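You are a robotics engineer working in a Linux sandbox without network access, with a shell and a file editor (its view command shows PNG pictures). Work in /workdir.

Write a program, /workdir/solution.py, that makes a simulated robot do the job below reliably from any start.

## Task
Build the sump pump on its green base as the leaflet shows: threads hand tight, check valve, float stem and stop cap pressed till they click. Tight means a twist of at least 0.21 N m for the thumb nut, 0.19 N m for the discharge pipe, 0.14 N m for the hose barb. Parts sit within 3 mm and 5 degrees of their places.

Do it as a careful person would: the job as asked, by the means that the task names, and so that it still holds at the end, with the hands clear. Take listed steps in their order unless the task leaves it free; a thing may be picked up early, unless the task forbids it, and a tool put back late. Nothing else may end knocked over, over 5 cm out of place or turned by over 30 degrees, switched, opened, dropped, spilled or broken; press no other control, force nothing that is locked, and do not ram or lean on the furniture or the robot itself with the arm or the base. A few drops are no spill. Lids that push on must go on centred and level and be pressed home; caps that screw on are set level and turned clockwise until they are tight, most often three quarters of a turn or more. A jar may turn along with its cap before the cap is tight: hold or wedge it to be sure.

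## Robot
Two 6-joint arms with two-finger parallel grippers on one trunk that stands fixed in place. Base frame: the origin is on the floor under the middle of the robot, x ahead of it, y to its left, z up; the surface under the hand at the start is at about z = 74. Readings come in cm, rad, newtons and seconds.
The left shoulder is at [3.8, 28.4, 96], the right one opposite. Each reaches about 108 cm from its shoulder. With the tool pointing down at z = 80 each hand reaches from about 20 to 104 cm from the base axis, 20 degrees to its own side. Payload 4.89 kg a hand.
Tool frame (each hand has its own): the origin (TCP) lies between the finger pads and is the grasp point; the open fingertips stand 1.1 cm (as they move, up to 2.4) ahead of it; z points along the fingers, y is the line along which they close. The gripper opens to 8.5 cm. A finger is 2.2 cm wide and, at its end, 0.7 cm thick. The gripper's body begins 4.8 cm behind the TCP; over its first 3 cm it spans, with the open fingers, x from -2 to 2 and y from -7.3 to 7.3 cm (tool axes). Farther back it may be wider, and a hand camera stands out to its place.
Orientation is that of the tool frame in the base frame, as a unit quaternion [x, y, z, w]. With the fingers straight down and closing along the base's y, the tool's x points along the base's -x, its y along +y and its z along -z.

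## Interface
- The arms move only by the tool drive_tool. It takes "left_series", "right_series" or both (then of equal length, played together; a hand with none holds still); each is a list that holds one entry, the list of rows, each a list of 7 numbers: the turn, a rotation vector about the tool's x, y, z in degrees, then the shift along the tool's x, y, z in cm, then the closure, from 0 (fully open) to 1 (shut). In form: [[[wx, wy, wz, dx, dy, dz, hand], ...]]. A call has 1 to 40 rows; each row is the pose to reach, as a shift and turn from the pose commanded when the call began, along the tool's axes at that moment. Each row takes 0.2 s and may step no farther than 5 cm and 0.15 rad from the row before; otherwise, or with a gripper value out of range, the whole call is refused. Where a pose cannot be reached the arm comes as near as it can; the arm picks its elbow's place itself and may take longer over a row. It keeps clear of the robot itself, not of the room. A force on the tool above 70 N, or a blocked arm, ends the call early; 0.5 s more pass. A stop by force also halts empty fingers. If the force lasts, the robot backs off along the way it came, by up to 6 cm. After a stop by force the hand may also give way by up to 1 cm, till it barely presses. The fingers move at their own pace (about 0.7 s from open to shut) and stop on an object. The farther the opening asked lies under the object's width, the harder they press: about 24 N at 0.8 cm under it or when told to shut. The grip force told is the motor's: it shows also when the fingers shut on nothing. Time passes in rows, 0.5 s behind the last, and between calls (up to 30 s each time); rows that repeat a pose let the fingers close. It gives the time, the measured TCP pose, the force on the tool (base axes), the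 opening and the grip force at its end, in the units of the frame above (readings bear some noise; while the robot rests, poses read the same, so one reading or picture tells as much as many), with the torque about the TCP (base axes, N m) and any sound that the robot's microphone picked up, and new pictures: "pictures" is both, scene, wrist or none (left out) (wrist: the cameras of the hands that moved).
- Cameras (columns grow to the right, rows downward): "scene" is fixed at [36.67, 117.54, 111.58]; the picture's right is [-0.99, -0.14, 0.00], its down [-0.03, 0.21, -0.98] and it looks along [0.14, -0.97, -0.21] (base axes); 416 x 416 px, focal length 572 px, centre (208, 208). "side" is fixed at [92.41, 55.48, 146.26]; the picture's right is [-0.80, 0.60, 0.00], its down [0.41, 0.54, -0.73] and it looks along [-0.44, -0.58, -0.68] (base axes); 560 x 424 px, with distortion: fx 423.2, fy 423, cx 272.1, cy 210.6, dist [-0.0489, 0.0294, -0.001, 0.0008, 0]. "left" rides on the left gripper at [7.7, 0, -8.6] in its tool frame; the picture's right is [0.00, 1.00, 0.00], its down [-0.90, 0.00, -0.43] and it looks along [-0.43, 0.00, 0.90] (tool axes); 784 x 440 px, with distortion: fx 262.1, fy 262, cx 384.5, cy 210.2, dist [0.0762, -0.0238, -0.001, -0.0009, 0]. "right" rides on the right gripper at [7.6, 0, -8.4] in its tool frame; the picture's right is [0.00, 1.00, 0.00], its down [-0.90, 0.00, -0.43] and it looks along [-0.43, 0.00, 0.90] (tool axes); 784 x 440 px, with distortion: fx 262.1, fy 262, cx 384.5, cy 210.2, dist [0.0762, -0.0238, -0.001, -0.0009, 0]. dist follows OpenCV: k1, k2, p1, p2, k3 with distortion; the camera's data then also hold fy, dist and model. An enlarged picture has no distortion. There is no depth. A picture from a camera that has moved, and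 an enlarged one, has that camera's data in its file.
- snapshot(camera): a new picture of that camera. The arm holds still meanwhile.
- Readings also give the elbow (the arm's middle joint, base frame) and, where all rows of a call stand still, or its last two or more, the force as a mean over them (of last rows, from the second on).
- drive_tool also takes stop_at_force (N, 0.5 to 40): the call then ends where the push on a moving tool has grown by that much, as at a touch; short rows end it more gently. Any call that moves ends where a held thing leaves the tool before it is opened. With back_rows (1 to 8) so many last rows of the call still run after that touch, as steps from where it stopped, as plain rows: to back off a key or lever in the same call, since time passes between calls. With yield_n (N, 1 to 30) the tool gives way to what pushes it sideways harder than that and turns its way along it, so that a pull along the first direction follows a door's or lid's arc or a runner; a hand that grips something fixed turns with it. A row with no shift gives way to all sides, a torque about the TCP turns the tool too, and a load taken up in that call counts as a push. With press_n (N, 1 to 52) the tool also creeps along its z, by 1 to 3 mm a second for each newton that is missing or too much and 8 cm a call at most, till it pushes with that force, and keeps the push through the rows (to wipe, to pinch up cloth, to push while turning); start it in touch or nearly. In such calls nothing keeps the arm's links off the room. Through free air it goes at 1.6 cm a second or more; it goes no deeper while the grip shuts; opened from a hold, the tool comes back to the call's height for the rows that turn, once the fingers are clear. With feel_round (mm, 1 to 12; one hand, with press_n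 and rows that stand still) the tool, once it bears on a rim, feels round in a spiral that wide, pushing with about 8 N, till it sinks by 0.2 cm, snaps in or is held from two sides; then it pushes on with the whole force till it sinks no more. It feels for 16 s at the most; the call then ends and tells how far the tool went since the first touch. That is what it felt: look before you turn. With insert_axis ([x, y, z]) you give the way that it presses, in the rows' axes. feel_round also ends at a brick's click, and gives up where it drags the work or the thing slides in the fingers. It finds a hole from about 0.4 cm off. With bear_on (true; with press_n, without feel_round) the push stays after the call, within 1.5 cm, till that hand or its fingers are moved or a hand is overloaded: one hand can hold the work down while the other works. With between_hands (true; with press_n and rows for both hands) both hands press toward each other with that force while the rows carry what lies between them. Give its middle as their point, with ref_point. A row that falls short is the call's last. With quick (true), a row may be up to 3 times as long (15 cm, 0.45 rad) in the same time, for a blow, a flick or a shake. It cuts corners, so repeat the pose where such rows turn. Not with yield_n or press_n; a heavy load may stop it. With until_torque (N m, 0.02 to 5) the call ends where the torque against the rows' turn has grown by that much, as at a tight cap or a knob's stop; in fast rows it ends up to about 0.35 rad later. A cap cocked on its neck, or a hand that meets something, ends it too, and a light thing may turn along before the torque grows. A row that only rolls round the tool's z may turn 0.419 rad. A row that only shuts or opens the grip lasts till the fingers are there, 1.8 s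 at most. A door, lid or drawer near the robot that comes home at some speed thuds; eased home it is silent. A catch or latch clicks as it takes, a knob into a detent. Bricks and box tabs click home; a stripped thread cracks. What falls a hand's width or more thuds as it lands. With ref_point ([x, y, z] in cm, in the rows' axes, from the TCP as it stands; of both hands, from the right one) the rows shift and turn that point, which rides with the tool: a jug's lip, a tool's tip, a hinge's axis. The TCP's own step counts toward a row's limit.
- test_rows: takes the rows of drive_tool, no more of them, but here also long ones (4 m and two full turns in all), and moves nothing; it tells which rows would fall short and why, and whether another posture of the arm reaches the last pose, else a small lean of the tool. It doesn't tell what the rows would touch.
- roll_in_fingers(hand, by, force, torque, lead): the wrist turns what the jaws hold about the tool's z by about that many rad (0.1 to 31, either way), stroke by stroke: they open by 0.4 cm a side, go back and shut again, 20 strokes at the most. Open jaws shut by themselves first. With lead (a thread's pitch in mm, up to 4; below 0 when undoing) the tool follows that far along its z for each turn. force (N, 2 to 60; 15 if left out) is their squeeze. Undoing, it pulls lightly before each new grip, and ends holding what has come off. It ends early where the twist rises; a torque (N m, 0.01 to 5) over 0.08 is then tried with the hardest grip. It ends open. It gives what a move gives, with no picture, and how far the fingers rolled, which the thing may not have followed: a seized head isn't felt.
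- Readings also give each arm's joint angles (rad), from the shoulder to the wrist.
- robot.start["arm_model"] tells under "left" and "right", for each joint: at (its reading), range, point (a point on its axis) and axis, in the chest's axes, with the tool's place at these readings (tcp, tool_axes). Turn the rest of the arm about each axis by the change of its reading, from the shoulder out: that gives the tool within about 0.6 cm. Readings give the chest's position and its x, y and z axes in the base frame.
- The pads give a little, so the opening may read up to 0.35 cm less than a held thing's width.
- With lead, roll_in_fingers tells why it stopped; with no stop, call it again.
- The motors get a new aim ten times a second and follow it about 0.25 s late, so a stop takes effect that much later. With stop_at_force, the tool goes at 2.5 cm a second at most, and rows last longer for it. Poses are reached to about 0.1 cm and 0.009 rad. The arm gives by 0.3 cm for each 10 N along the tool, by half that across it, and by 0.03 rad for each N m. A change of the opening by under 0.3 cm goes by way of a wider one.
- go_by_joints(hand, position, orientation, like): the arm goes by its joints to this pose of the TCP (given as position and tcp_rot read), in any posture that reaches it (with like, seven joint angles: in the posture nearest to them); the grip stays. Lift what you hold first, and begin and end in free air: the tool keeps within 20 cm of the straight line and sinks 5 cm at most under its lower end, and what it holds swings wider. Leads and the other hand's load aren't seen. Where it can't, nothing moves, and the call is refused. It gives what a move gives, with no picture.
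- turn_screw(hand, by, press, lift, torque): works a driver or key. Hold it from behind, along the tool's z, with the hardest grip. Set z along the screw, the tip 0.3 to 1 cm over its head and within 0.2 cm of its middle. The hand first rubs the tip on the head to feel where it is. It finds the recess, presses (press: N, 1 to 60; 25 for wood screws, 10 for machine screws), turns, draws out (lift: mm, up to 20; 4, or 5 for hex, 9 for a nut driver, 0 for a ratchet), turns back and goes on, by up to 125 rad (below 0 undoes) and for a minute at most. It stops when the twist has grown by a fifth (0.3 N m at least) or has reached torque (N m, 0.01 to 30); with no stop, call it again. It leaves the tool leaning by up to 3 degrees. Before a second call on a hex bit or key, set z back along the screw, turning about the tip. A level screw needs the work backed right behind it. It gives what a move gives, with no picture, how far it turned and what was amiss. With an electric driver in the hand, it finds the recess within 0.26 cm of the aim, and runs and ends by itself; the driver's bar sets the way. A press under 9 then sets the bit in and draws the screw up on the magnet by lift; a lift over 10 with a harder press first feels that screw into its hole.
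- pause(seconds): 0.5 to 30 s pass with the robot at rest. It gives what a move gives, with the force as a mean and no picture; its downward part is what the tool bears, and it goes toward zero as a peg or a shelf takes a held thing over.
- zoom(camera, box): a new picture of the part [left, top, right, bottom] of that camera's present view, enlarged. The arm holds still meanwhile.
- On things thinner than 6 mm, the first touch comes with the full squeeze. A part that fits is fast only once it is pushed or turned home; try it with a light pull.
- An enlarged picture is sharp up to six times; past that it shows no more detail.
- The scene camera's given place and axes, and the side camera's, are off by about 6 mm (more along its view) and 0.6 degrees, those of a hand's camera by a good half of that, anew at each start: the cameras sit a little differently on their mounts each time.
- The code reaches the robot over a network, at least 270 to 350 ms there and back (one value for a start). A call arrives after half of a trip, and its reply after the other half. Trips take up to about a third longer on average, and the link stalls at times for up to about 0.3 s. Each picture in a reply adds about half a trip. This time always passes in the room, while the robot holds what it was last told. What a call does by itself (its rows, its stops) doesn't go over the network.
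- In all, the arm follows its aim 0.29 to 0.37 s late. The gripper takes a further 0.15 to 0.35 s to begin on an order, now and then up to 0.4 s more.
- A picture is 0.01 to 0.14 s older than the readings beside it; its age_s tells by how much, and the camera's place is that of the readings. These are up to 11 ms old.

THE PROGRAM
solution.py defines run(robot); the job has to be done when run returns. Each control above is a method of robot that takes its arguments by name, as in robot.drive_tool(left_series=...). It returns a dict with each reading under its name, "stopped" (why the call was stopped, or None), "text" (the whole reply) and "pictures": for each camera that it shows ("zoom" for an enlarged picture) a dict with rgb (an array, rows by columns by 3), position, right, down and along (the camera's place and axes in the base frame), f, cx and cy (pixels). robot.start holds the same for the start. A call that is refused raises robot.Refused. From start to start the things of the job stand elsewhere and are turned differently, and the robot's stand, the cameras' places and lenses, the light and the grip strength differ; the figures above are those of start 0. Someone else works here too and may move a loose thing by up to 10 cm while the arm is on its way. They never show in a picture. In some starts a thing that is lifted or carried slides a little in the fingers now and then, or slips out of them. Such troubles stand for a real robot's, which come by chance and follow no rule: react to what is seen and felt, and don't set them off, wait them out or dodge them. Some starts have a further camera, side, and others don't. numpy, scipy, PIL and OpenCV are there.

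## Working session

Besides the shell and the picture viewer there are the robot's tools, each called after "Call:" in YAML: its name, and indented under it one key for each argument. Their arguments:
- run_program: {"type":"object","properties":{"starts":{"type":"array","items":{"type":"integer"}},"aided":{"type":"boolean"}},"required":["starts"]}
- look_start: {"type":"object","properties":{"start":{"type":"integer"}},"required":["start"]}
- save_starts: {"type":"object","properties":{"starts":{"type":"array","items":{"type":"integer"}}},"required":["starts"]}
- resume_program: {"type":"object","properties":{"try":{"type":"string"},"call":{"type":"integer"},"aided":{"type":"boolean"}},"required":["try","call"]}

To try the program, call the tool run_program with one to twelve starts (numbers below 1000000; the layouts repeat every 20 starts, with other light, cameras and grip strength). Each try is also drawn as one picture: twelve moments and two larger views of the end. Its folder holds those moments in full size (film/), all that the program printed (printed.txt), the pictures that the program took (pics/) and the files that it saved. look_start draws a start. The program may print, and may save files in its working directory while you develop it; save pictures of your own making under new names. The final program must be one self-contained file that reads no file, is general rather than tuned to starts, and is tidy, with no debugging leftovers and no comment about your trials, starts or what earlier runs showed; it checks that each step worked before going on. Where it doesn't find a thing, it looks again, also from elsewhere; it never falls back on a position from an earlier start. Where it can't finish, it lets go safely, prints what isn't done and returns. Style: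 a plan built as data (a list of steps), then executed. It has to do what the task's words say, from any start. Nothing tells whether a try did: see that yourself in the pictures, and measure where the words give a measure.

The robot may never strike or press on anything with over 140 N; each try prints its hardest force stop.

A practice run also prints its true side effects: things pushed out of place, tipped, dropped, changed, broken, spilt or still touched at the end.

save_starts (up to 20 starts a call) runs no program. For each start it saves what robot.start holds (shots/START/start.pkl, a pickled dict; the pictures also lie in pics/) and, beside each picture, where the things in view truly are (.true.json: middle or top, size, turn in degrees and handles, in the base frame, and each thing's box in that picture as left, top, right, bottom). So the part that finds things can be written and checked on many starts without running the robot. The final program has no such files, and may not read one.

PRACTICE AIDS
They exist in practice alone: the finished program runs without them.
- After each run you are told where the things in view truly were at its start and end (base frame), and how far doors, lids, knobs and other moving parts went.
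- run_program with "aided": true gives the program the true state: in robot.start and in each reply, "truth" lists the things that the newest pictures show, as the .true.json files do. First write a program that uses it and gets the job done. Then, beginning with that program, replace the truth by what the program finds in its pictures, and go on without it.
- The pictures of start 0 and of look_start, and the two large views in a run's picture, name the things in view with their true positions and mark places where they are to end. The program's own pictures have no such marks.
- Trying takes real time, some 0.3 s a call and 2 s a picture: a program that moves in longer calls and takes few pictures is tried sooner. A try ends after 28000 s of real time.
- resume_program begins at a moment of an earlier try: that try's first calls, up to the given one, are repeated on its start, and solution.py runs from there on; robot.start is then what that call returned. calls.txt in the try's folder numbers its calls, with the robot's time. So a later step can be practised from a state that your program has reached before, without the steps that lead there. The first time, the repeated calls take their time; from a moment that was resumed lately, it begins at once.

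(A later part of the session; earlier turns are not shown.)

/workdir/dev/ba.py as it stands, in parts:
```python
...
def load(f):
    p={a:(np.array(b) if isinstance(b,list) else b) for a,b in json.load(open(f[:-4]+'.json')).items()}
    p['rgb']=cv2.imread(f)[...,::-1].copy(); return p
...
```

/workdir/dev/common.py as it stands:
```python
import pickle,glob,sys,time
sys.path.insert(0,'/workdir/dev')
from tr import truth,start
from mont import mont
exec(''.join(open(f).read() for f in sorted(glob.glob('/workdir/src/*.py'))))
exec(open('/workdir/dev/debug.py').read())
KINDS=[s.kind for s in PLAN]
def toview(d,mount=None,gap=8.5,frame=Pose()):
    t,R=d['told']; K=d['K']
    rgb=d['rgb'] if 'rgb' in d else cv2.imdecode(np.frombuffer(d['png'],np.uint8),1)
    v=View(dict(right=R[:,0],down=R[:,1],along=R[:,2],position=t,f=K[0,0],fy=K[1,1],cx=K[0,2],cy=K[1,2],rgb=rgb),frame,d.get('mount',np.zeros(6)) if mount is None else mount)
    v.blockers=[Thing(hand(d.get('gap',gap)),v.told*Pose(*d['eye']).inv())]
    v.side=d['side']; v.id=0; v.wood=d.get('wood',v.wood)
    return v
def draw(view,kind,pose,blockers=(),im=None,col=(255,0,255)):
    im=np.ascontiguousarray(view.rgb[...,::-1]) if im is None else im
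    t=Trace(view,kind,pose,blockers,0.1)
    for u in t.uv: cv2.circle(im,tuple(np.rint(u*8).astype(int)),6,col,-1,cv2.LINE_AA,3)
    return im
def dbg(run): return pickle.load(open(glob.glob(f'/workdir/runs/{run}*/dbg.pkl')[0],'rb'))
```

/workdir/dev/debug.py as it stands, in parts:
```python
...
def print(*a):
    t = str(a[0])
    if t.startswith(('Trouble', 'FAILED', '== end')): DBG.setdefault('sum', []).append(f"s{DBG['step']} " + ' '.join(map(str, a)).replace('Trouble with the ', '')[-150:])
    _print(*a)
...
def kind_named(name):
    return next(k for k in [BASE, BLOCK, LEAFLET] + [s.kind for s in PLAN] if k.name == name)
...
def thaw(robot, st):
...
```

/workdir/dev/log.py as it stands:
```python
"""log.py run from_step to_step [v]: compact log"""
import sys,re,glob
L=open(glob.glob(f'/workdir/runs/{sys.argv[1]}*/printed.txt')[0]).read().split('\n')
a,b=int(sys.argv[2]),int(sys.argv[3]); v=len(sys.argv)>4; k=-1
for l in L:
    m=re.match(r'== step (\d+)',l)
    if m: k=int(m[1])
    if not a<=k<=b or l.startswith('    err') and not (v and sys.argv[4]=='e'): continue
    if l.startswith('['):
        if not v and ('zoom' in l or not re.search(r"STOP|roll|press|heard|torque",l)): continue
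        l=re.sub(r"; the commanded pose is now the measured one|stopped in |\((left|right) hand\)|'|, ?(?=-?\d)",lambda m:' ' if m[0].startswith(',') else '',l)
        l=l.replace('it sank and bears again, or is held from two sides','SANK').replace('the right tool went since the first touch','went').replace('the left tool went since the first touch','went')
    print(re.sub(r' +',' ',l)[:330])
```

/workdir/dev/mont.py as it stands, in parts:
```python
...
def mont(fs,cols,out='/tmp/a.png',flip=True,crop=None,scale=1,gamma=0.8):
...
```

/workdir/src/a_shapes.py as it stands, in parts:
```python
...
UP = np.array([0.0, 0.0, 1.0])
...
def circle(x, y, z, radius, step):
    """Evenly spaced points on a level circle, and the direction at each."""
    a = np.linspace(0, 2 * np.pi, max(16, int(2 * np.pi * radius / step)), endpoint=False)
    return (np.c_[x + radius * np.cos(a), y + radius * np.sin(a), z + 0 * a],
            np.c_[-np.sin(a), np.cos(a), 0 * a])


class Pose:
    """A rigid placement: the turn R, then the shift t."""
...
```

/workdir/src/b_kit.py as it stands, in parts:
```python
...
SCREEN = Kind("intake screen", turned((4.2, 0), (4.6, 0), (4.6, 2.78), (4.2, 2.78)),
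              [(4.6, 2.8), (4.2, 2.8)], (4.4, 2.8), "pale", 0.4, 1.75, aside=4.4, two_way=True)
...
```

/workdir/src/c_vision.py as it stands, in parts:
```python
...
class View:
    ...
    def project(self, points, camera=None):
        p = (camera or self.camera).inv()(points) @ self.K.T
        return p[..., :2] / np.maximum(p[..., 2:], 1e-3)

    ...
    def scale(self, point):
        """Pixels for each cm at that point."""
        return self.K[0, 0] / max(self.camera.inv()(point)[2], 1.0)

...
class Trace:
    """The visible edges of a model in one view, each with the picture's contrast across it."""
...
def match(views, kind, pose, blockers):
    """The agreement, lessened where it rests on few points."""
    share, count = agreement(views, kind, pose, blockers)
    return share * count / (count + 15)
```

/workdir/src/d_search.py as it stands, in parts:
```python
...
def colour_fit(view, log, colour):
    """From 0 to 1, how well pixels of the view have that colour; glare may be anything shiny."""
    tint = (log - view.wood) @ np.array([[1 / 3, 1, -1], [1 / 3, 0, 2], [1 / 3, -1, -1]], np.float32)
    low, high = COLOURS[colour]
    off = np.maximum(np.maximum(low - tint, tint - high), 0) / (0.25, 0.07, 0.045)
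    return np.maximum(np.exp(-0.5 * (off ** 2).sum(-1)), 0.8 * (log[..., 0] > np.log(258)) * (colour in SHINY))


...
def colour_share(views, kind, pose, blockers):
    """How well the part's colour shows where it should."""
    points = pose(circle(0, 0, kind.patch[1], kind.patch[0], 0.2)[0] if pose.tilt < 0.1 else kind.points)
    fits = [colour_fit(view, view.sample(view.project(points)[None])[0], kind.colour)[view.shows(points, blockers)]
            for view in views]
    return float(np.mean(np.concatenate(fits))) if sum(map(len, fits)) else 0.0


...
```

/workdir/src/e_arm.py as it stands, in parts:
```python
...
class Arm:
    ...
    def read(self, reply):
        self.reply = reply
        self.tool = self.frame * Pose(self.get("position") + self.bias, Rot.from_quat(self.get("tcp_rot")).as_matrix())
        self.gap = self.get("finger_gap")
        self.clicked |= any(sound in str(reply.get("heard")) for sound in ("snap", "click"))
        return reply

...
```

```bash
cd /workdir; cat > /tmp/s1.py <<'E'
exec(open('/workdir/dev/common.py').read())
D=dbg('026_start62')
vs=[toview(D['views'][i]) for i in (43,44,45)]
pose=Pose((44.31,23.73,74.0))
job=thaw(None,D['states'][3])
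ims=[]
for v in vs:
    im=draw(v,SCREEN,pose); ims.append(im[::-1,::-1][:,150:640].copy())
    print(match([v],SCREEN,pose,[]), colour_share([v],SCREEN,pose,[]))
for v in vs:
    ims.append(v.rgb[::-1,::-1,::-1][:,150:640].copy())
mont(ims,3,flip=False,scale=1)
E
python3 /tmp/s1.py; python3 dev/log.py 026_start62 3 3 v | grep -m12 " stray "; cat dev/mont.py dev/tr.py
```

```text
0.5564304318015031 0.907598237485047
0.5725803816817818 1.0
0.4450261807410505 0.9874866012982662
 stray 0.38 0.59 -0.01 0.0
 stray 0.0 0.0 0.0 63.6
 stray 0.14 0.21 -0.0 65.97
 stray 0.19 0.3 0.0 40.4
 stray 0.24 0.37 -0.02 52.43
 stray 0.24 0.38 -0.0 50.69
 stray 0.0 0.0 0.0 63.6
 stray 0.09 0.21 -0.21 6.36
 stray 0.15 0.19 0.14 76.01
 stray 0.13 0.17 0.16 86.65
 stray 0.13 0.18 0.1 80.65
 stray 0.19 0.25 0.14 78.89
import cv2,numpy as np,sys
def mont(fs,cols,out='/tmp/a.png',flip=True,crop=None,scale=1,gamma=0.8):
    ims=[]
    for f in fs:
        im=cv2.imread(f) if isinstance(f,str) else f
        if flip: im=im[::-1,::-1]
        if crop: 
            w=im.shape[1]; im=im[:,(w-crop)//2:(w+crop)//2]
        im=(255*(im/255.)**gamma).astype(np.uint8)
        if scale!=1: im=cv2.resize(im,None,fx=scale,fy=scale,interpolation=cv2.INTER_AREA if scale<1 else cv2.INTER_CUBIC)
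        ims.append(im)
    H=max(i.shape[0] for i in ims); W=max(i.shape[1] for i in ims)
    rows=-(-len(ims)//cols); M=np.zeros((rows*H,cols*W,3),np.uint8)
    for k,i in enumerate(ims): M[k//cols*H:k//cols*H+i.shape[0],k%cols*W:k%cols*W+i.shape[1]]=i
    cv2.imwrite(out,M)
import json,glob,pickle,numpy as np
def truth(s):
    T={}
    for f in glob.glob(f'/workdir/shots/{s}/pics/*.true.json'):
        for t in json.load(open(f))['things']:
            T[(t['name'],tuple(t['centre']))]=t
    return list(T.values())
def start(s): return pickle.load(open(f'/workdir/shots/{s}/start.pkl','rb'))Traceback (most recent call last):
  File "/workdir/dev/log.py", line 13, in <module>
    print(re.sub(r' +',' ',l)[:330])
    ~~~~~^^^^^^^^^^^^^^^^^^^^^^^^^^^
BrokenPipeError: [Errno 32] Broken pipe
```

View /tmp/a.png

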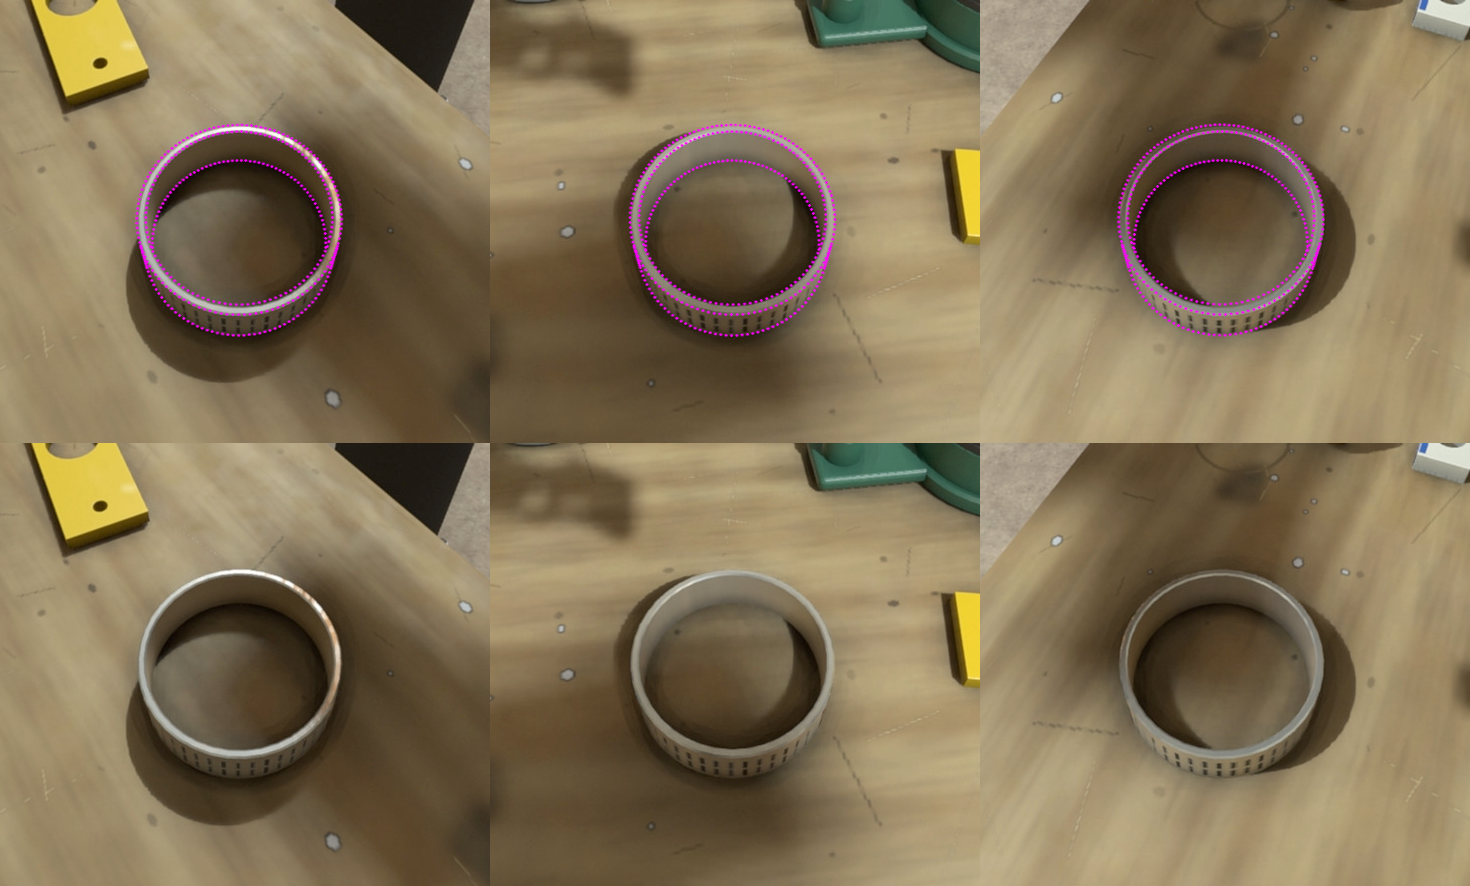

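```bash
cd /workdir; for r in 59 60 61 64 65 66 67 68; do echo == $r; python3 dev/log.py 026_start$r 1 1 v | grep -E "examined|zoom|spots" | grep -B4 -m1 examined | cut -c1-150; done 2>/dev/null
```

```text
== 59
 spots [(0.25, [62.0, 16.0, 75.0]), (0.15, [62.0, 19.0, 78.0]), (0.14, [41.0, -2.0, 78.0]), (0.11, [59.0, 15.0, 78.0])]
[134] zoom v47 (1.4s)
[136] zoom v48 (1.5s)
[138] zoom v49 (1.4s)
 examined impeller [61.99 15.93 74.94] 0.18 [61.42 17.19 5.02] 18.47
== 60
 spots [(0.2, [57.0, 13.0, 75.0]), (0.15, [58.0, 15.0, 78.0]), (0.07, [48.0, 26.0, 78.0])]
[71] zoom v25 (1.5s)
[73] zoom v26 (1.9s)
[75] zoom v27 (1.7s)
 examined impeller [56.87 13.19 74.89] 0.23 [40.58 9.22 10.4 ] 122.87
== 61
 spots [(0.33, [52.0, -16.0, 75.0]), (0.29, [53.0, -16.0, 78.0]), (0.25, [50.0, -9.0, 78.0]), (0.24, [67.0, -27.0, 78.0])]
[69] zoom v25 (2.3s)
[71] zoom v26 (1.7s)
[73] zoom v27 (2.2s)
 examined impeller [ 51.84 -16.4 74.94] 0.24 [ 53.22 -17.71 6.41] 57.46
== 64
 spots [(0.29, [68.0, 21.0, 75.0]), (0.19, [68.0, 22.0, 78.0]), (0.18, [68.0, 21.0, 78.0]), (0.15, [68.0, 23.0, 78.0])]
[108] zoom v39 (2.1s)
[110] zoom v40 (1.6s)
[112] zoom v41 (1.5s)
 examined impeller [67.94 20.87 74.93] 0.22 [67.92 21.18 4.31] 0.0
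== 65
 spots [(0.24, [72.0, 13.0, 75.0]), (0.17, [70.0, 11.0, 78.0]), (0.16, [69.0, 11.0, 78.0]), (0.13, [43.0, 26.0, 78.0])]
[72] zoom v25 (2.0s)
[74] zoom v26 (1.5s)
[76] zoom v27 (2.1s)
 examined impeller [71.55 12.66 74.95] 0.24 [71.43 12.65 5.59] 11.02
== 66
 spots [(0.31, [44.0, -7.0, 78.0]), (0.29, [42.0, -7.0, 78.0]), (0.26, [42.0, -4.0, 78.0]), (0.25, [41.0, -6.0, 78.0])]
[69] zoom v25 (1.5s)
[71] zoom v26 (2.4s)
[73] zoom v27 (1.5s)
 examined impeller [43.72 -6.95 78.25] 0.32 [ 30.9 -15.86 17.24] 81.9
== 67
 spots [(0.29, [72.0, 27.0, 75.0]), (0.19, [73.0, 28.0, 78.0]), (0.15, [74.0, 27.0, 78.0]), (0.15, [70.0, 24.0, 78.0])]
[109] zoom v37 (1.6s)
[111] zoom v38 (1.4s)
[113] zoom v39 (1.4s)
 examined impeller [72.01 26.54 74.9 ] 0.21 [71.52 26.9 5.07] 12.73
== 68
 spots [(0.28, [65.0, 14.0, 75.0]), (0.17, [46.0, -3.0, 78.0]), (0.08, [39.0, 26.0, 78.0]), (0.08, [64.0, 17.0, 78.0])]
[70] zoom v25 (1.5s)
[72] zoom v26 (1.9s)
[74] zoom v27 (1.6s)
 examined impeller [65. 14.2 74.89] 0.21 [64.6 15.21 3.96] 22.41
```

```bash
cd /workdir; cat > /tmp/s1.py <<'E'
exec(open('/workdir/dev/common.py').read())
ims=[]
for r,i in ((59,47),(60,25),(64,39),(67,37)):
    D=dbg(f'026_start{r}')
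    for j in range(3):
        v=toview(D['views'][i+j]); ims.append(v.rgb[::-1,::-1,::-1][30:410,170:614].copy())
mont(ims,3,flip=False,scale=1)
E
python3 /tmp/s1.py
```

```text
(no output)
```

View /tmp/a.png

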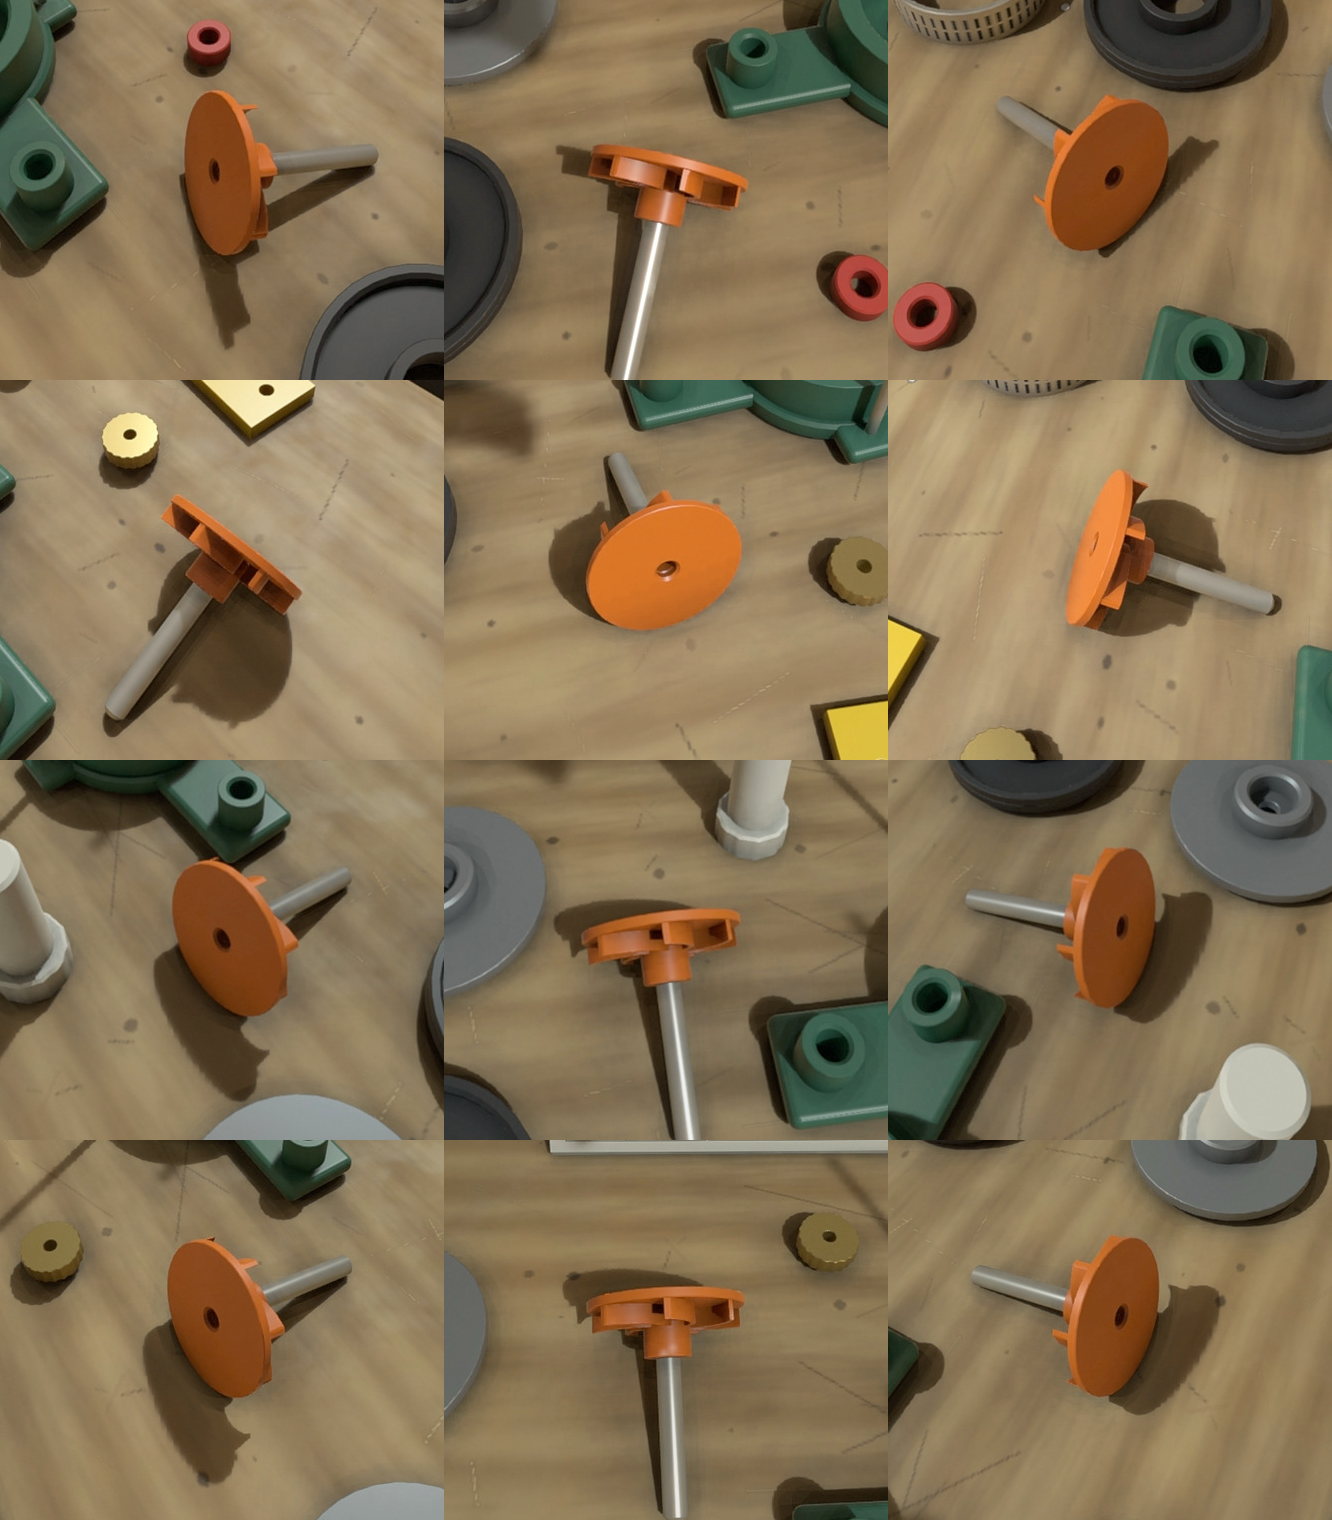

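```bash
cd /workdir; cat > /tmp/s1.py <<'E'
exec(open('/workdir/dev/common.py').read())
ims=[]
M=np.array([[1 / 3, 1, -1], [1 / 3, 0, 2], [1 / 3, -1, -1]], np.float32)
for r,i in ((59,47),(60,25),(61,25),(64,39),(65,25),(67,37),(68,25)):
    D=dbg(f'026_start{r}')
    for j in range(3):
        v=toview(D['views'][i+j]); f=colour_fit(v,v.log,'orange')
        t=(v.log-v.wood)@M
        hsv=cv2.cvtColor(v.rgb,cv2.COLOR_RGB2HSV); m=(hsv[...,0]>5)&(hsv[...,0]<16)&(hsv[...,1]>175)&(hsv[...,2]>70); m=cv2.erode(m.astype(np.uint8),np.ones((5,5)))>0
        print(r,j,m.sum(),np.percentile(t[m],[2,50,98],axis=0).T.round(2).tolist(),f[m].mean())
        if r in(59,60): ims.append(np.dstack([f*255]*3).astype(np.uint8)[::-1,::-1][30:410,170:614].copy())
mont(ims,3,flip=False,scale=0.6)
E
python3 /tmp/s1.py
```

```text
59 0 9055 [[-0.79, -0.62, 0.0], [0.75, 0.97, 1.15], [-0.14, -0.02, 0.09]] 0.9127092000559317
59 1 2953 [[-0.87, -0.31, 0.07], [0.67, 1.03, 1.28], [-0.19, 0.02, 0.21]] 0.6400567520545157
59 2 12405 [[-0.76, -0.62, -0.02], [0.9, 1.04, 1.2], [-0.11, 0.01, 0.15]] 0.7248667760289556
60 0 1944 [[-0.97, -0.46, -0.11], [0.76, 1.0, 1.2], [-0.24, -0.02, 0.12]] 0.820877388233789
60 1 13800 [[-0.39, -0.22, -0.17], [1.04, 1.27, 1.31], [0.04, 0.24, 0.28]] 0.027931795136091845
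60 2 5913 [[-0.92, 0.02, 0.07], [0.74, 0.96, 1.25], [-0.24, 0.07, 0.2]] 0.46530691256112694
61 0 2626 [[-0.54, -0.26, -0.1], [0.78, 0.98, 1.18], [-0.3, -0.17, -0.01]] 0.998372282678175
61 1 14493 [[-0.48, 0.12, 0.24], [0.95, 1.31, 1.4], [-0.18, 0.16, 0.22]] 0.17898455974981806
61 2 3573 [[-0.58, -0.33, -0.09], [0.75, 0.91, 1.22], [-0.29, -0.16, -0.01]] 0.998479897907329
64 0 11128 [[-0.75, -0.53, -0.12], [0.86, 1.02, 1.22], [-0.16, -0.04, 0.11]] 0.8757728194705996
64 1 4385 [[-0.75, -0.25, 0.12], [0.68, 1.06, 1.31], [-0.19, 0.03, 0.2]] 0.5909695485789255
64 2 9005 [[-0.78, -0.56, 0.01], [0.85, 1.04, 1.23], [-0.14, -0.01, 0.15]] 0.7427885367542547
65 0 9367 [[-0.63, -0.34, 0.0], [0.72, 0.9, 1.09], [-0.23, -0.12, 0.03]] 0.9873922317117587
65 1 3569 [[-0.82, -0.31, 0.04], [0.74, 1.07, 1.28], [-0.17, 0.03, 0.16]] 0.66621915436624
65 2 11389 [[-0.72, -0.47, 0.01], [0.78, 0.95, 1.15], [-0.2, -0.1, 0.09]] 0.9565950507827841
67 0 10357 [[-0.73, -0.49, -0.11], [0.89, 1.01, 1.2], [-0.12, -0.04, 0.11]] 0.8470633184343611
67 1 4413 [[-0.78, -0.29, 0.1], [0.63, 1.04, 1.33], [-0.22, 0.02, 0.19]] 0.6466134865982824
67 2 9779 [[-0.74, -0.52, 0.04], [0.85, 1.07, 1.22], [-0.1, 0.02, 0.13]] 0.7604434346916694
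68 0 10102 [[-0.75, -0.55, -0.14], [0.85, 0.97, 1.12], [-0.15, -0.05, 0.06]] 0.9636701941721743
68 1 3504 [[-0.92, -0.34, 0.02], [0.74, 1.04, 1.28], [-0.17, 0.02, 0.19]] 0.6725758289314563
68 2 10456 [[-0.84, -0.65, -0.09], [0.86, 1.01, 1.16], [-0.12, -0.05, 0.11]] 0.897477259788067
```

```bash
cd /workdir; cat > dev/cases.py <<'E'
"""collects examined events"""
import re,glob,pickle,numpy as np
C=[]
for f in sorted(glob.glob('/workdir/runs/02[3-9]*/printed.txt')+glob.glob('/workdir/runs/03*/printed.txt')):
    run=f.split('/')[-2]; z=[]; k=0; seen=set()
    for l in open(f):
        m=re.match(r'== step (\d+)',l)
        if m: k=int(m[1])
        m=re.search(r'zoom v(\d+)',l)
        if m: z.append(int(m[1]))
        m=re.match(r'\s+examined ([a-z ]+?) \[(.*?)\] ([\d.]+) \[(.*?)\] ([\d.]+)',l)
        if m:
            spot=np.array(m[2].split(),float)
            C.append(dict(run=run,step=k,kind=m[1],spot=spot,score=float(m[3]),mid=np.array(m[4].split(),float),tilt=float(m[5]),views=z[-3:]))
pickle.dump(C,open('/workdir/dev/cases.pkl','wb'))
if __name__=='__main__':
    for i,c in enumerate(C):
        if c['score']>0.33 or c['run'][:3]!='026': print(i,c['run'],c['step'],c['kind'],c['spot'].round(),c['score'],c['mid'],round(c['tilt']))
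    print(len(C))
E
python3 dev/cases.py
```

```text
0 023_start28 5 shaft seal [34.  5. 75.] 0.7 [34.02  4.65  0.56] 0
1 023_start28 5 shaft seal [33. -1. 75.] 0.6 [32.63 -0.65  0.59] 0
2 023_start31 9 thumb nut [ 41. -10.  75.] 0.67 [ 40.72 -10.01   0.72] 0
3 023_start32 10 thumb nut [54.  8. 75.] 0.77 [53.59  7.87  0.74] 0
4 023_start32 14 hose barb [ 61. -15.  76.] 0.64 [ 61.05 -15.07   2.54] 0
5 023_start33 1 impeller [42. 10. 78.] 0.73 [42.35  9.89  4.29] 0
6 023_start33 9 thumb nut [49. -8. 75.] 0.68 [48.86 -7.76  0.74] 180
7 023_start33 10 thumb nut [ 42. -18.  75.] 0.62 [ 42.51 -18.27   1.58] 89
8 023_start44 5 shaft seal [74.  4. 75.] 0.68 [74.45  4.01  0.62] 0
9 023_start45 6 pump motor [ 37. -14.  79.] 0.75 [ 36.94 -13.98   5.02] 0
10 023_start45 18 float [57. 13. 76.] 0.16 [57.76 14.66  2.16] 0
11 023_start45 18 float [36. 47. 75.] 0.23 [22.56 45.89  5.31] 85
12 023_start45 18 float [63. 15. 75.] 0.26 [57.05 14.96  8.07] 79
13 023_start45 18 float [28.  2. 76.] 0.23 [21.95 -7.71  8.83] 68
14 023_start45 18 float [20. -4. 76.] 0.16 [18.11  9.37 10.44] 75
15 023_start45 18 float [22. 33. 76.] 0.18 [21.01 31.65  2.11] 0
16 023_start45 18 float [37. 40. 75.] 0.22 [23.71 40.6   5.92] 76
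17 023_start45 18 float [ 25. -18.  76.] 0.13 [ 13.1  -18.13   6.34] 71
18 023_start45 18 float [ 28. -14.  76.] 0.16 [ 15.83 -13.48   6.72] 47
19 023_start45 18 float [ 29. -20.  76.] 0.16 [ 16.47 -20.91   6.86] 7
20 023_start45 18 float [ 28. -11.  76.] 0.18 [ 14.4  -11.66   9.29] 53
21 023_start45 18 float [ 25. -15.  76.] 0.12 [ 13.42 -16.11   7.07] 42
22 023_start45 18 float [ 28. -20.  76.] 0.16 [ 35.79 -35.19   8.44] 86
23 023_start45 18 float [28. -2. 76.] 0.09 [26.55 -9.33  2.5 ] 8
24 023_start45 18 float [26. -7. 76.] 0.12 [13.63 -6.69  6.96] 7
25 023_start45 18 float [64. 15. 75.] 0.26 [57.01 14.89  8.04] 72
26 023_start45 18 float [59. 15. 76.] 0.25 [57.55 14.6   9.88] 52
27 023_start45 18 float [54. 14. 75.] 0.28 [57.74 14.6  10.12] 50
28 023_start45 18 float [37. 47. 75.] 0.23 [23.43 46.95  6.99] 14
29 023_start45 18 float [29. 20. 76.] 0.19 [16.15 19.9   6.55] 74
30 023_start45 18 float [26. 29. 76.] 0.17 [18.94 30.68  5.02] 88
31 024_start46 0 thrust bush [ 63. -13.  74.] 0.54 [ 63.23 -12.92   0.45] 0
32 024_start47 2 inlet plate [56. 38. 75.] 0.82 [56.37 37.63  1.25] 0
33 024_start47 5 shaft seal [52. 14. 75.] 0.69 [51.78 13.84  0.61] 0
34 024_start47 18 float [45.  2. 76.] 0.92 [44.71  2.03  2.52] 0
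35 024_start48 12 discharge pipe [ 55. -19.  78.] 0.79 [ 55.39 -19.43   4.28] 0
36 024_start49 1 impeller [43. 12. 78.] 0.77 [43.43 12.08  4.28] 0
37 024_start49 5 shaft seal [45. -6. 75.] 0.47 [44.7  -6.11  0.87] 0
38 024_start49 5 shaft seal [32.  4. 75.] 0.75 [31.4   4.58  0.54] 0
39 024_start49 5 stop cap [45. -6. 75.] 0.81 [44.7  -6.12  0.83] 0
40 024_start49 9 thumb nut [71.  7. 75.] 0.76 [70.55  6.63  0.67] 0
41 024_start50 5 shaft seal [ 73. -10.  75.] 0.67 [72.49 -9.93  0.62] 0
42 024_start51 0 discharge pipe [ 54. -32.  78.] 0.76 [ 53.55 -32.2    4.28] 0
43 024_start51 14 hose barb [69. -6. 76.] 0.66 [68.75 -5.72  2.5 ] 0
44 024_start52 8 pump yoke [48. -1. 75.] 0.75 [48.25 -5.76  0.52] 0
45 024_start52 8 pump yoke [48. -1. 75.] 0.83 [48.92 -4.92  0.51] 0
46 024_start54 13 check valve [ 54. -22.  77.] 0.75 [ 54.09 -21.56   3.  ] 0
47 024_start56 16 float stem [48. 21. 82.] 0.86 [47.6  22.09  0.6 ] 90
48 024_start57 3 intake screen [41. 16. 75.] 0.51 [41.04 16.29  1.43] 0
49 025_start52 8 pump yoke [46.  1. 74.] 0.83 [45.74  1.02  0.51] 0
50 025_start52 8 thumb nut [ 57. -10.  75.] 0.67 [56.61 -9.95  0.77] 0
51 025_start52 8 pump yoke [46. -4. 75.] 0.75 [46.12  0.54  0.5 ] 0
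52 026_start58 0 thrust bush [65. 20. 74.] 0.74 [65.15 19.69  0.41] 0
53 026_start58 5 shaft seal [53. 29. 75.] 0.57 [52.68 29.66  1.14] 89
54 026_start58 12 discharge pipe [ 74. -12.  78.] 0.7 [ 73.57 -12.24   4.35] 0
55 026_start58 13 check valve [52. -1. 75.] 0.54 [52.25 -1.05  2.3 ] 90
56 026_start58 13 check valve [52. -1. 75.] 0.54 [52.26 -1.04  2.27] 90
57 026_start58 13 check valve [52. -1. 75.] 0.56 [52.25 -1.05  2.28] 90
58 026_start58 13 check valve [52. -1. 75.] 0.51 [52.27 -1.04  2.28] 90
59 026_start58 13 check valve [52. -1. 75.] 0.51 [52.28 -1.03  2.27] 90
60 026_start58 13 check valve [52. -1. 75.] 0.52 [52.26 -1.04  2.3 ] 90
61 026_start58 19 stop cap [ 63. -23.  75.] 0.57 [ 62.44 -22.91   1.21] 93
62 026_start59 0 thrust bush [56.  3. 75.] 0.43 [55.75  2.69  1.63] 83
63 026_start59 0 thrust bush [56.  3. 75.] 0.44 [55.74  2.74  1.67] 85
69 026_start59 1 shaft seal [56.  9. 75.] 0.58 [56.3   8.81  0.48] 0
74 026_start59 1 shaft seal [56.  9. 75.] 0.63 [56.35  8.83  0.57] 0
88 026_start60 1 impeller [52. -4. 78.] 0.42 [ 40.84 -12.39  15.38] 116
107 026_start61 1 impeller [ 68. -21.  78.] 0.35 [ 55.82 -16.14   2.35] 109
111 026_start62 0 thrust bush [43. 12. 74.] 0.72 [42.79 12.33  1.42] 0
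112 026_start62 3 intake screen [44. 24. 75.] 0.38 [44.31 23.73  1.4 ] 0
115 026_start62 3 intake screen [35. -9. 75.] 0.36 [ 18.55 -17.91   6.71] 83
125 026_start62 3 intake screen [44. 24. 75.] 0.39 [44.32 23.7   1.44] 0
144 026_start63 0 float stem [50. 28. 75.] 0.34 [49.93 25.79  6.77] 29
150 026_start63 0 float [ 46. -38.  76.] 0.81 [ 46.38 -38.08   2.5 ] 0
151 026_start63 0 thrust bush [51. -6. 74.] 0.57 [51.33 -6.4   0.37] 0
152 026_start63 0 shaft seal [ 49. -13.  75.] 0.57 [ 48.97 -12.94   0.52] 0
169 026_start63 1 impeller [54. -0. 75.] 0.41 [51.12 -2.04  1.55] 118
173 026_start63 1 impeller [50.  1. 78.] 0.42 [50.85 -2.32  1.25] 117
178 026_start63 1 float stem [ 82. -34.  75.] 0.79 [ 79.88 -33.37   8.33] 0
183 026_start63 1 impeller [54.  1. 78.] 0.69 [50.58 -2.38  1.82] 110
184 026_start63 1 impeller [77.  2. 75.] 0.77 [77.56  1.77  4.28] 0
185 026_start63 1 shaft seal [ 50. -13.  75.] 0.67 [ 48.97 -12.83   0.6 ] 0
186 026_start63 2 inlet plate [59. -2. 75.] 0.77 [58.56 -4.52  4.15] 41
187 026_start63 5 shaft seal [45.  5. 75.] 0.58 [45.11  4.42  1.14] 85
188 026_start63 19 stop cap [ 59. -37.  75.] 0.65 [ 58.36 -37.31   1.24] 90
189 026_start64 0 thrust bush [49. 12. 75.] 0.71 [49.19 10.93  0.44] 0
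190 026_start64 0 thrust bush [49. 12. 75.] 0.75 [49.21 10.88  0.47] 0
192 026_start64 1 impeller [ 62. -10.  78.] 0.39 [ 49.81 -16.52  19.12] 113
195 026_start64 1 thumb nut [50.  4. 75.] 0.72 [49.69  4.3   0.68] 0
201 026_start64 1 thumb nut [50.  4. 75.] 0.73 [49.69  4.3   0.72] 0
202 026_start64 1 discharge pipe [77. 16. 75.] 0.68 [74.88 15.52  4.33] 0
212 026_start65 1 impeller [49. -6. 78.] 0.35 [ 34.3  -11.3   21.62] 47
214 026_start65 1 impeller [44. -4. 78.] 0.43 [ 33.11 -15.36  19.53] 13
222 026_start66 1 impeller [36. -3. 78.] 0.35 [46.83  7.92  9.07] 119
225 026_start66 1 impeller [50.  7. 78.] 0.34 [46.68  2.02  2.54] 112
227 026_start66 1 impeller [ 57. -20.  78.] 0.42 [ 42.68 -27.56  18.01] 64
232 026_start66 1 impeller [ 57. -20.  78.] 0.38 [ 42.31 -27.69  18.18] 72
236 026_start67 0 thrust bush [76. 28. 75.] 0.67 [76.11 27.8   1.56] 90
240 026_start67 1 stop cap [48. 15. 75.] 0.77 [48.05 15.13  0.91] 0
241 026_start67 1 shaft seal [49.  6. 75.] 0.68 [48.68  6.18  0.64] 0
243 026_start67 1 stop cap [49.  6. 75.] 0.69 [48.68  6.16  0.39] 180
244 026_start67 1 shaft seal [48. 15. 75.] 0.43 [48.04 15.15  0.94] 0
248 026_start68 1 stop cap [32. 12. 75.] 0.62 [31.78 11.95  0.45] 174
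253 026_start68 1 shaft seal [ 82. -20.  75.] 0.46 [ 81.43 -19.76   0.91] 0
258 026_start69 1 stop cap [45. -5. 75.] 0.75 [44.72 -6.14  0.75] 180
259 026_start69 1 shaft seal [32.  4. 75.] 0.58 [31.39  4.48  0.63] 0
261 026_start69 1 hose barb [ 49. -16.  75.] 0.65 [ 49.08 -15.8    2.57] 0
262 026_start69 1 float spacer [ 54. -15.  75.] 0.66 [ 54.05 -14.52   1.58] 0
270 026_start69 1 impeller [48. 13. 75.] 0.7 [45.45 13.9   1.89] 110
271 026_start69 2 inlet plate [52. 24. 75.] 0.83 [50.44 21.99  1.26] 0
272 026_start69 5 shaft seal [47.  9. 75.] 0.52 [47.15  8.77  1.19] 83
273 026_start69 5 shaft seal [45. 27. 75.] 0.53 [45.32 26.79  1.21] 83
274 026_start69 17 float spacer [ 47. -25.  75.] 0.63 [ 47.43 -25.38   1.13] 89
275 026_start69 19 stop cap [45. -6. 75.] 0.75 [44.73 -6.14  0.76] 180
276 026_start69 19 stop cap [41.  5. 75.] 0.68 [41.51  4.78  1.21] 91
277
```

```bash
cd /workdir; cat > /tmp/s1.py <<'E'
exec(open('/workdir/dev/common.py').read())
C=pickle.load(open('/workdir/dev/cases.pkl','rb'))
ims=[]
for n in map(int,sys.argv[1].split(',')):
    c=C[n]; D=dbg(c['run']); k=kind_named(c['kind']); mid=c['mid']+(0,0,74)
    for i in c['views']:
        v=toview(D['views'][i]); uv=v.project(mid); h=int(v.scale(mid)*(max(k.radius,k.height/2)*1.4+0.3))
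        raw=cv2.getRectSubPix(np.ascontiguousarray(v.rgb[...,::-1]),(2*h,2*h),tuple(map(float,uv)))
        im=cv2.resize(raw,(250,250),interpolation=cv2.INTER_CUBIC); ims.append(im[::-1,::-1].copy())
        im=im.copy()
        for j,name,p,bl in D['fits']:
            if j==i:
                for u in Trace(v,kind_named(name),Pose(*p),[],0.1).uv: cv2.circle(im,tuple(np.rint(((u-uv)*125/h+124.5)*8).astype(int)),8,(255,255,0),-1,cv2.LINE_AA,3)
        ims.append(im[::-1,::-1].copy())
mont(ims,6,flip=False,scale=1)
E
python3 /tmp/s1.py 55,61,188,276,258,62
```

```text
(no output)
```

View /tmp/a.png

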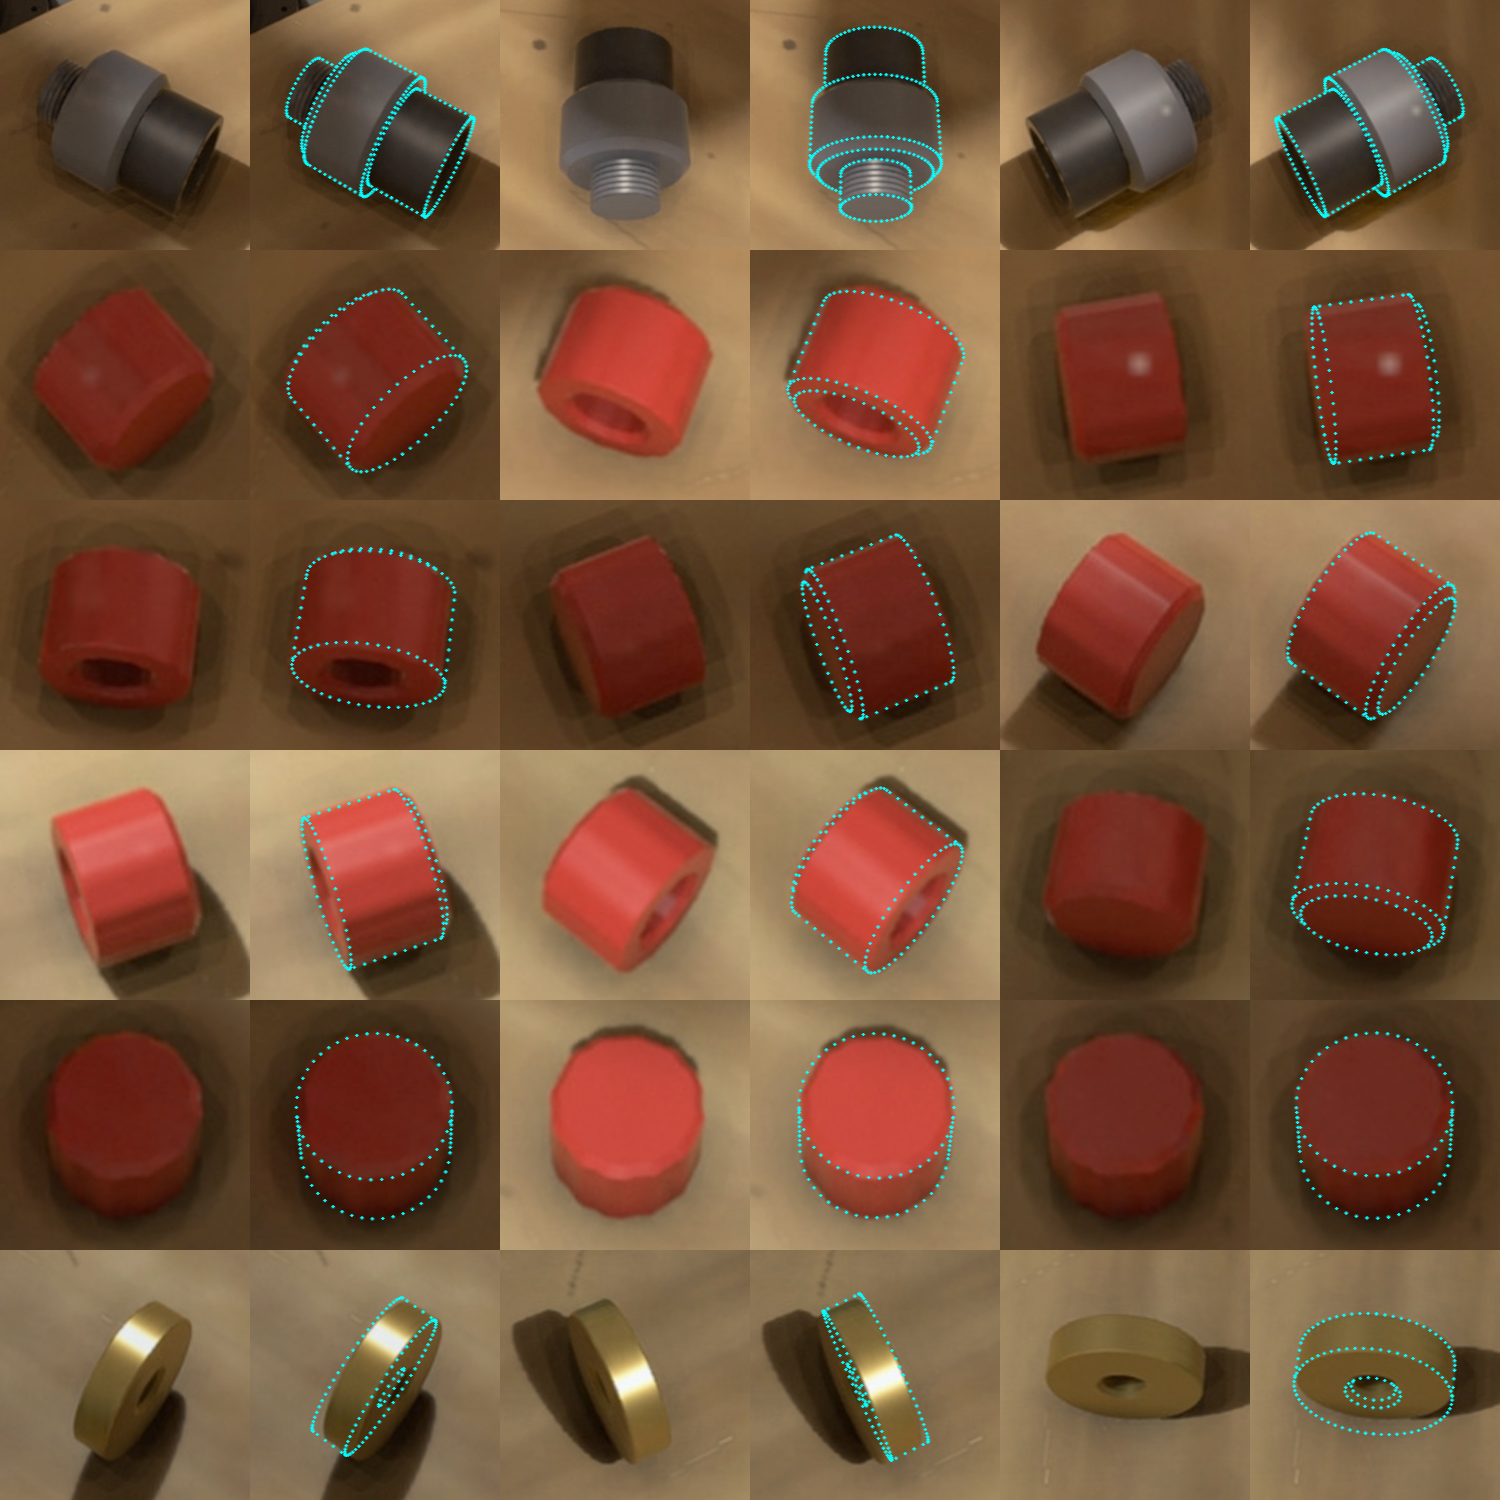

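```bash
cd /workdir; python3 dev/log.py 026_start58 13 13 v | grep -E "look check|zoom|Trouble|examined" | head -40 | cut -c1-120 | grep -B1 -A1 "look check"
```

```text
[464] zoom v109 (1.3s)
 look check valve 0.69 0.83 [ 0.09 -0.12 0. ]
[466] zoom v110 (1.3s)
 look check valve 0.82 0.93 [-0.01 0.05 0. ]
[470] zoom v111 (1.5s)
 look check valve 0.73 0.92 [-0.02 0.03 0. ]
[472] zoom v112 (1.8s)
--
[487] zoom v117 (2.1s)
 look check valve 0.28 0.46 [-0.19 -0.07 0. ]
Trouble with the check valve: the check valve was not where it had been
--
[499] zoom v122 (1.8s)
 look check valve 0.3 0.49 [-0.21 -0.11 0. ]
Trouble with the check valve: the check valve was not where it had been
--
[511] zoom v127 (1.5s)
 look check valve 0.25 0.43 [-0.16 -0.09 0. ]
Trouble with the check valve: the check valve was not where it had been
--
[523] zoom v132 (1.4s)
 look check valve 0.26 0.45 [-0.21 -0.13 0. ]
Trouble with the check valve: the check valve was not where it had been
```

```bash
cd /workdir; cat > /tmp/s2.py <<'E'
exec(open('/workdir/dev/common.py').read())
D=dbg(sys.argv[1]); ims=[]; S=370
for i in map(int,sys.argv[2].split(',')):
    v=toview(D['views'][i])
    for j,name,p,bl in D['fits']:
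        if j==i:
            k=kind_named(name); p=Pose(*p); mid=p(UP*k.height/2)
            uv=v.project(mid); h=int(v.scale(mid)*(max(k.radius,k.height/2)*1.4+0.3))
            raw=cv2.getRectSubPix(np.ascontiguousarray(v.rgb[...,::-1]),(2*h,2*h),tuple(map(float,uv)))
            im=cv2.resize(raw,(S,S),interpolation=cv2.INTER_CUBIC); ims.append(im[::-1,::-1].copy()); im=im.copy()
            for u in Trace(v,k,p,[],0.1).uv: cv2.circle(im,tuple(np.rint(((u-uv)*S/2/h+S/2-.5)*8).astype(int)),8,(255,255,0),-1,cv2.LINE_AA,3)
            ims.append(im[::-1,::-1].copy()); print(i,name,match([v],k,p,[]),colour_share([v],k,p,[]))
mont(ims,4,flip=False,scale=1,gamma=0.6)
E
python3 /tmp/s2.py 026_start58 117,114,115,116,110,109
```

```text
117 check valve 0.4683570092724216 0.42322293135800637
114 check valve 0.4448835711977253 0.4444802316069468
115 check valve 0.6743562112006197 0.5806026533276781
116 check valve 0.5681155108172318 0.49774302540126114
110 check valve 0.9140658532751018 0.8202081544494122
109 check valve 0.810429927280971 0.7064312957001547
```

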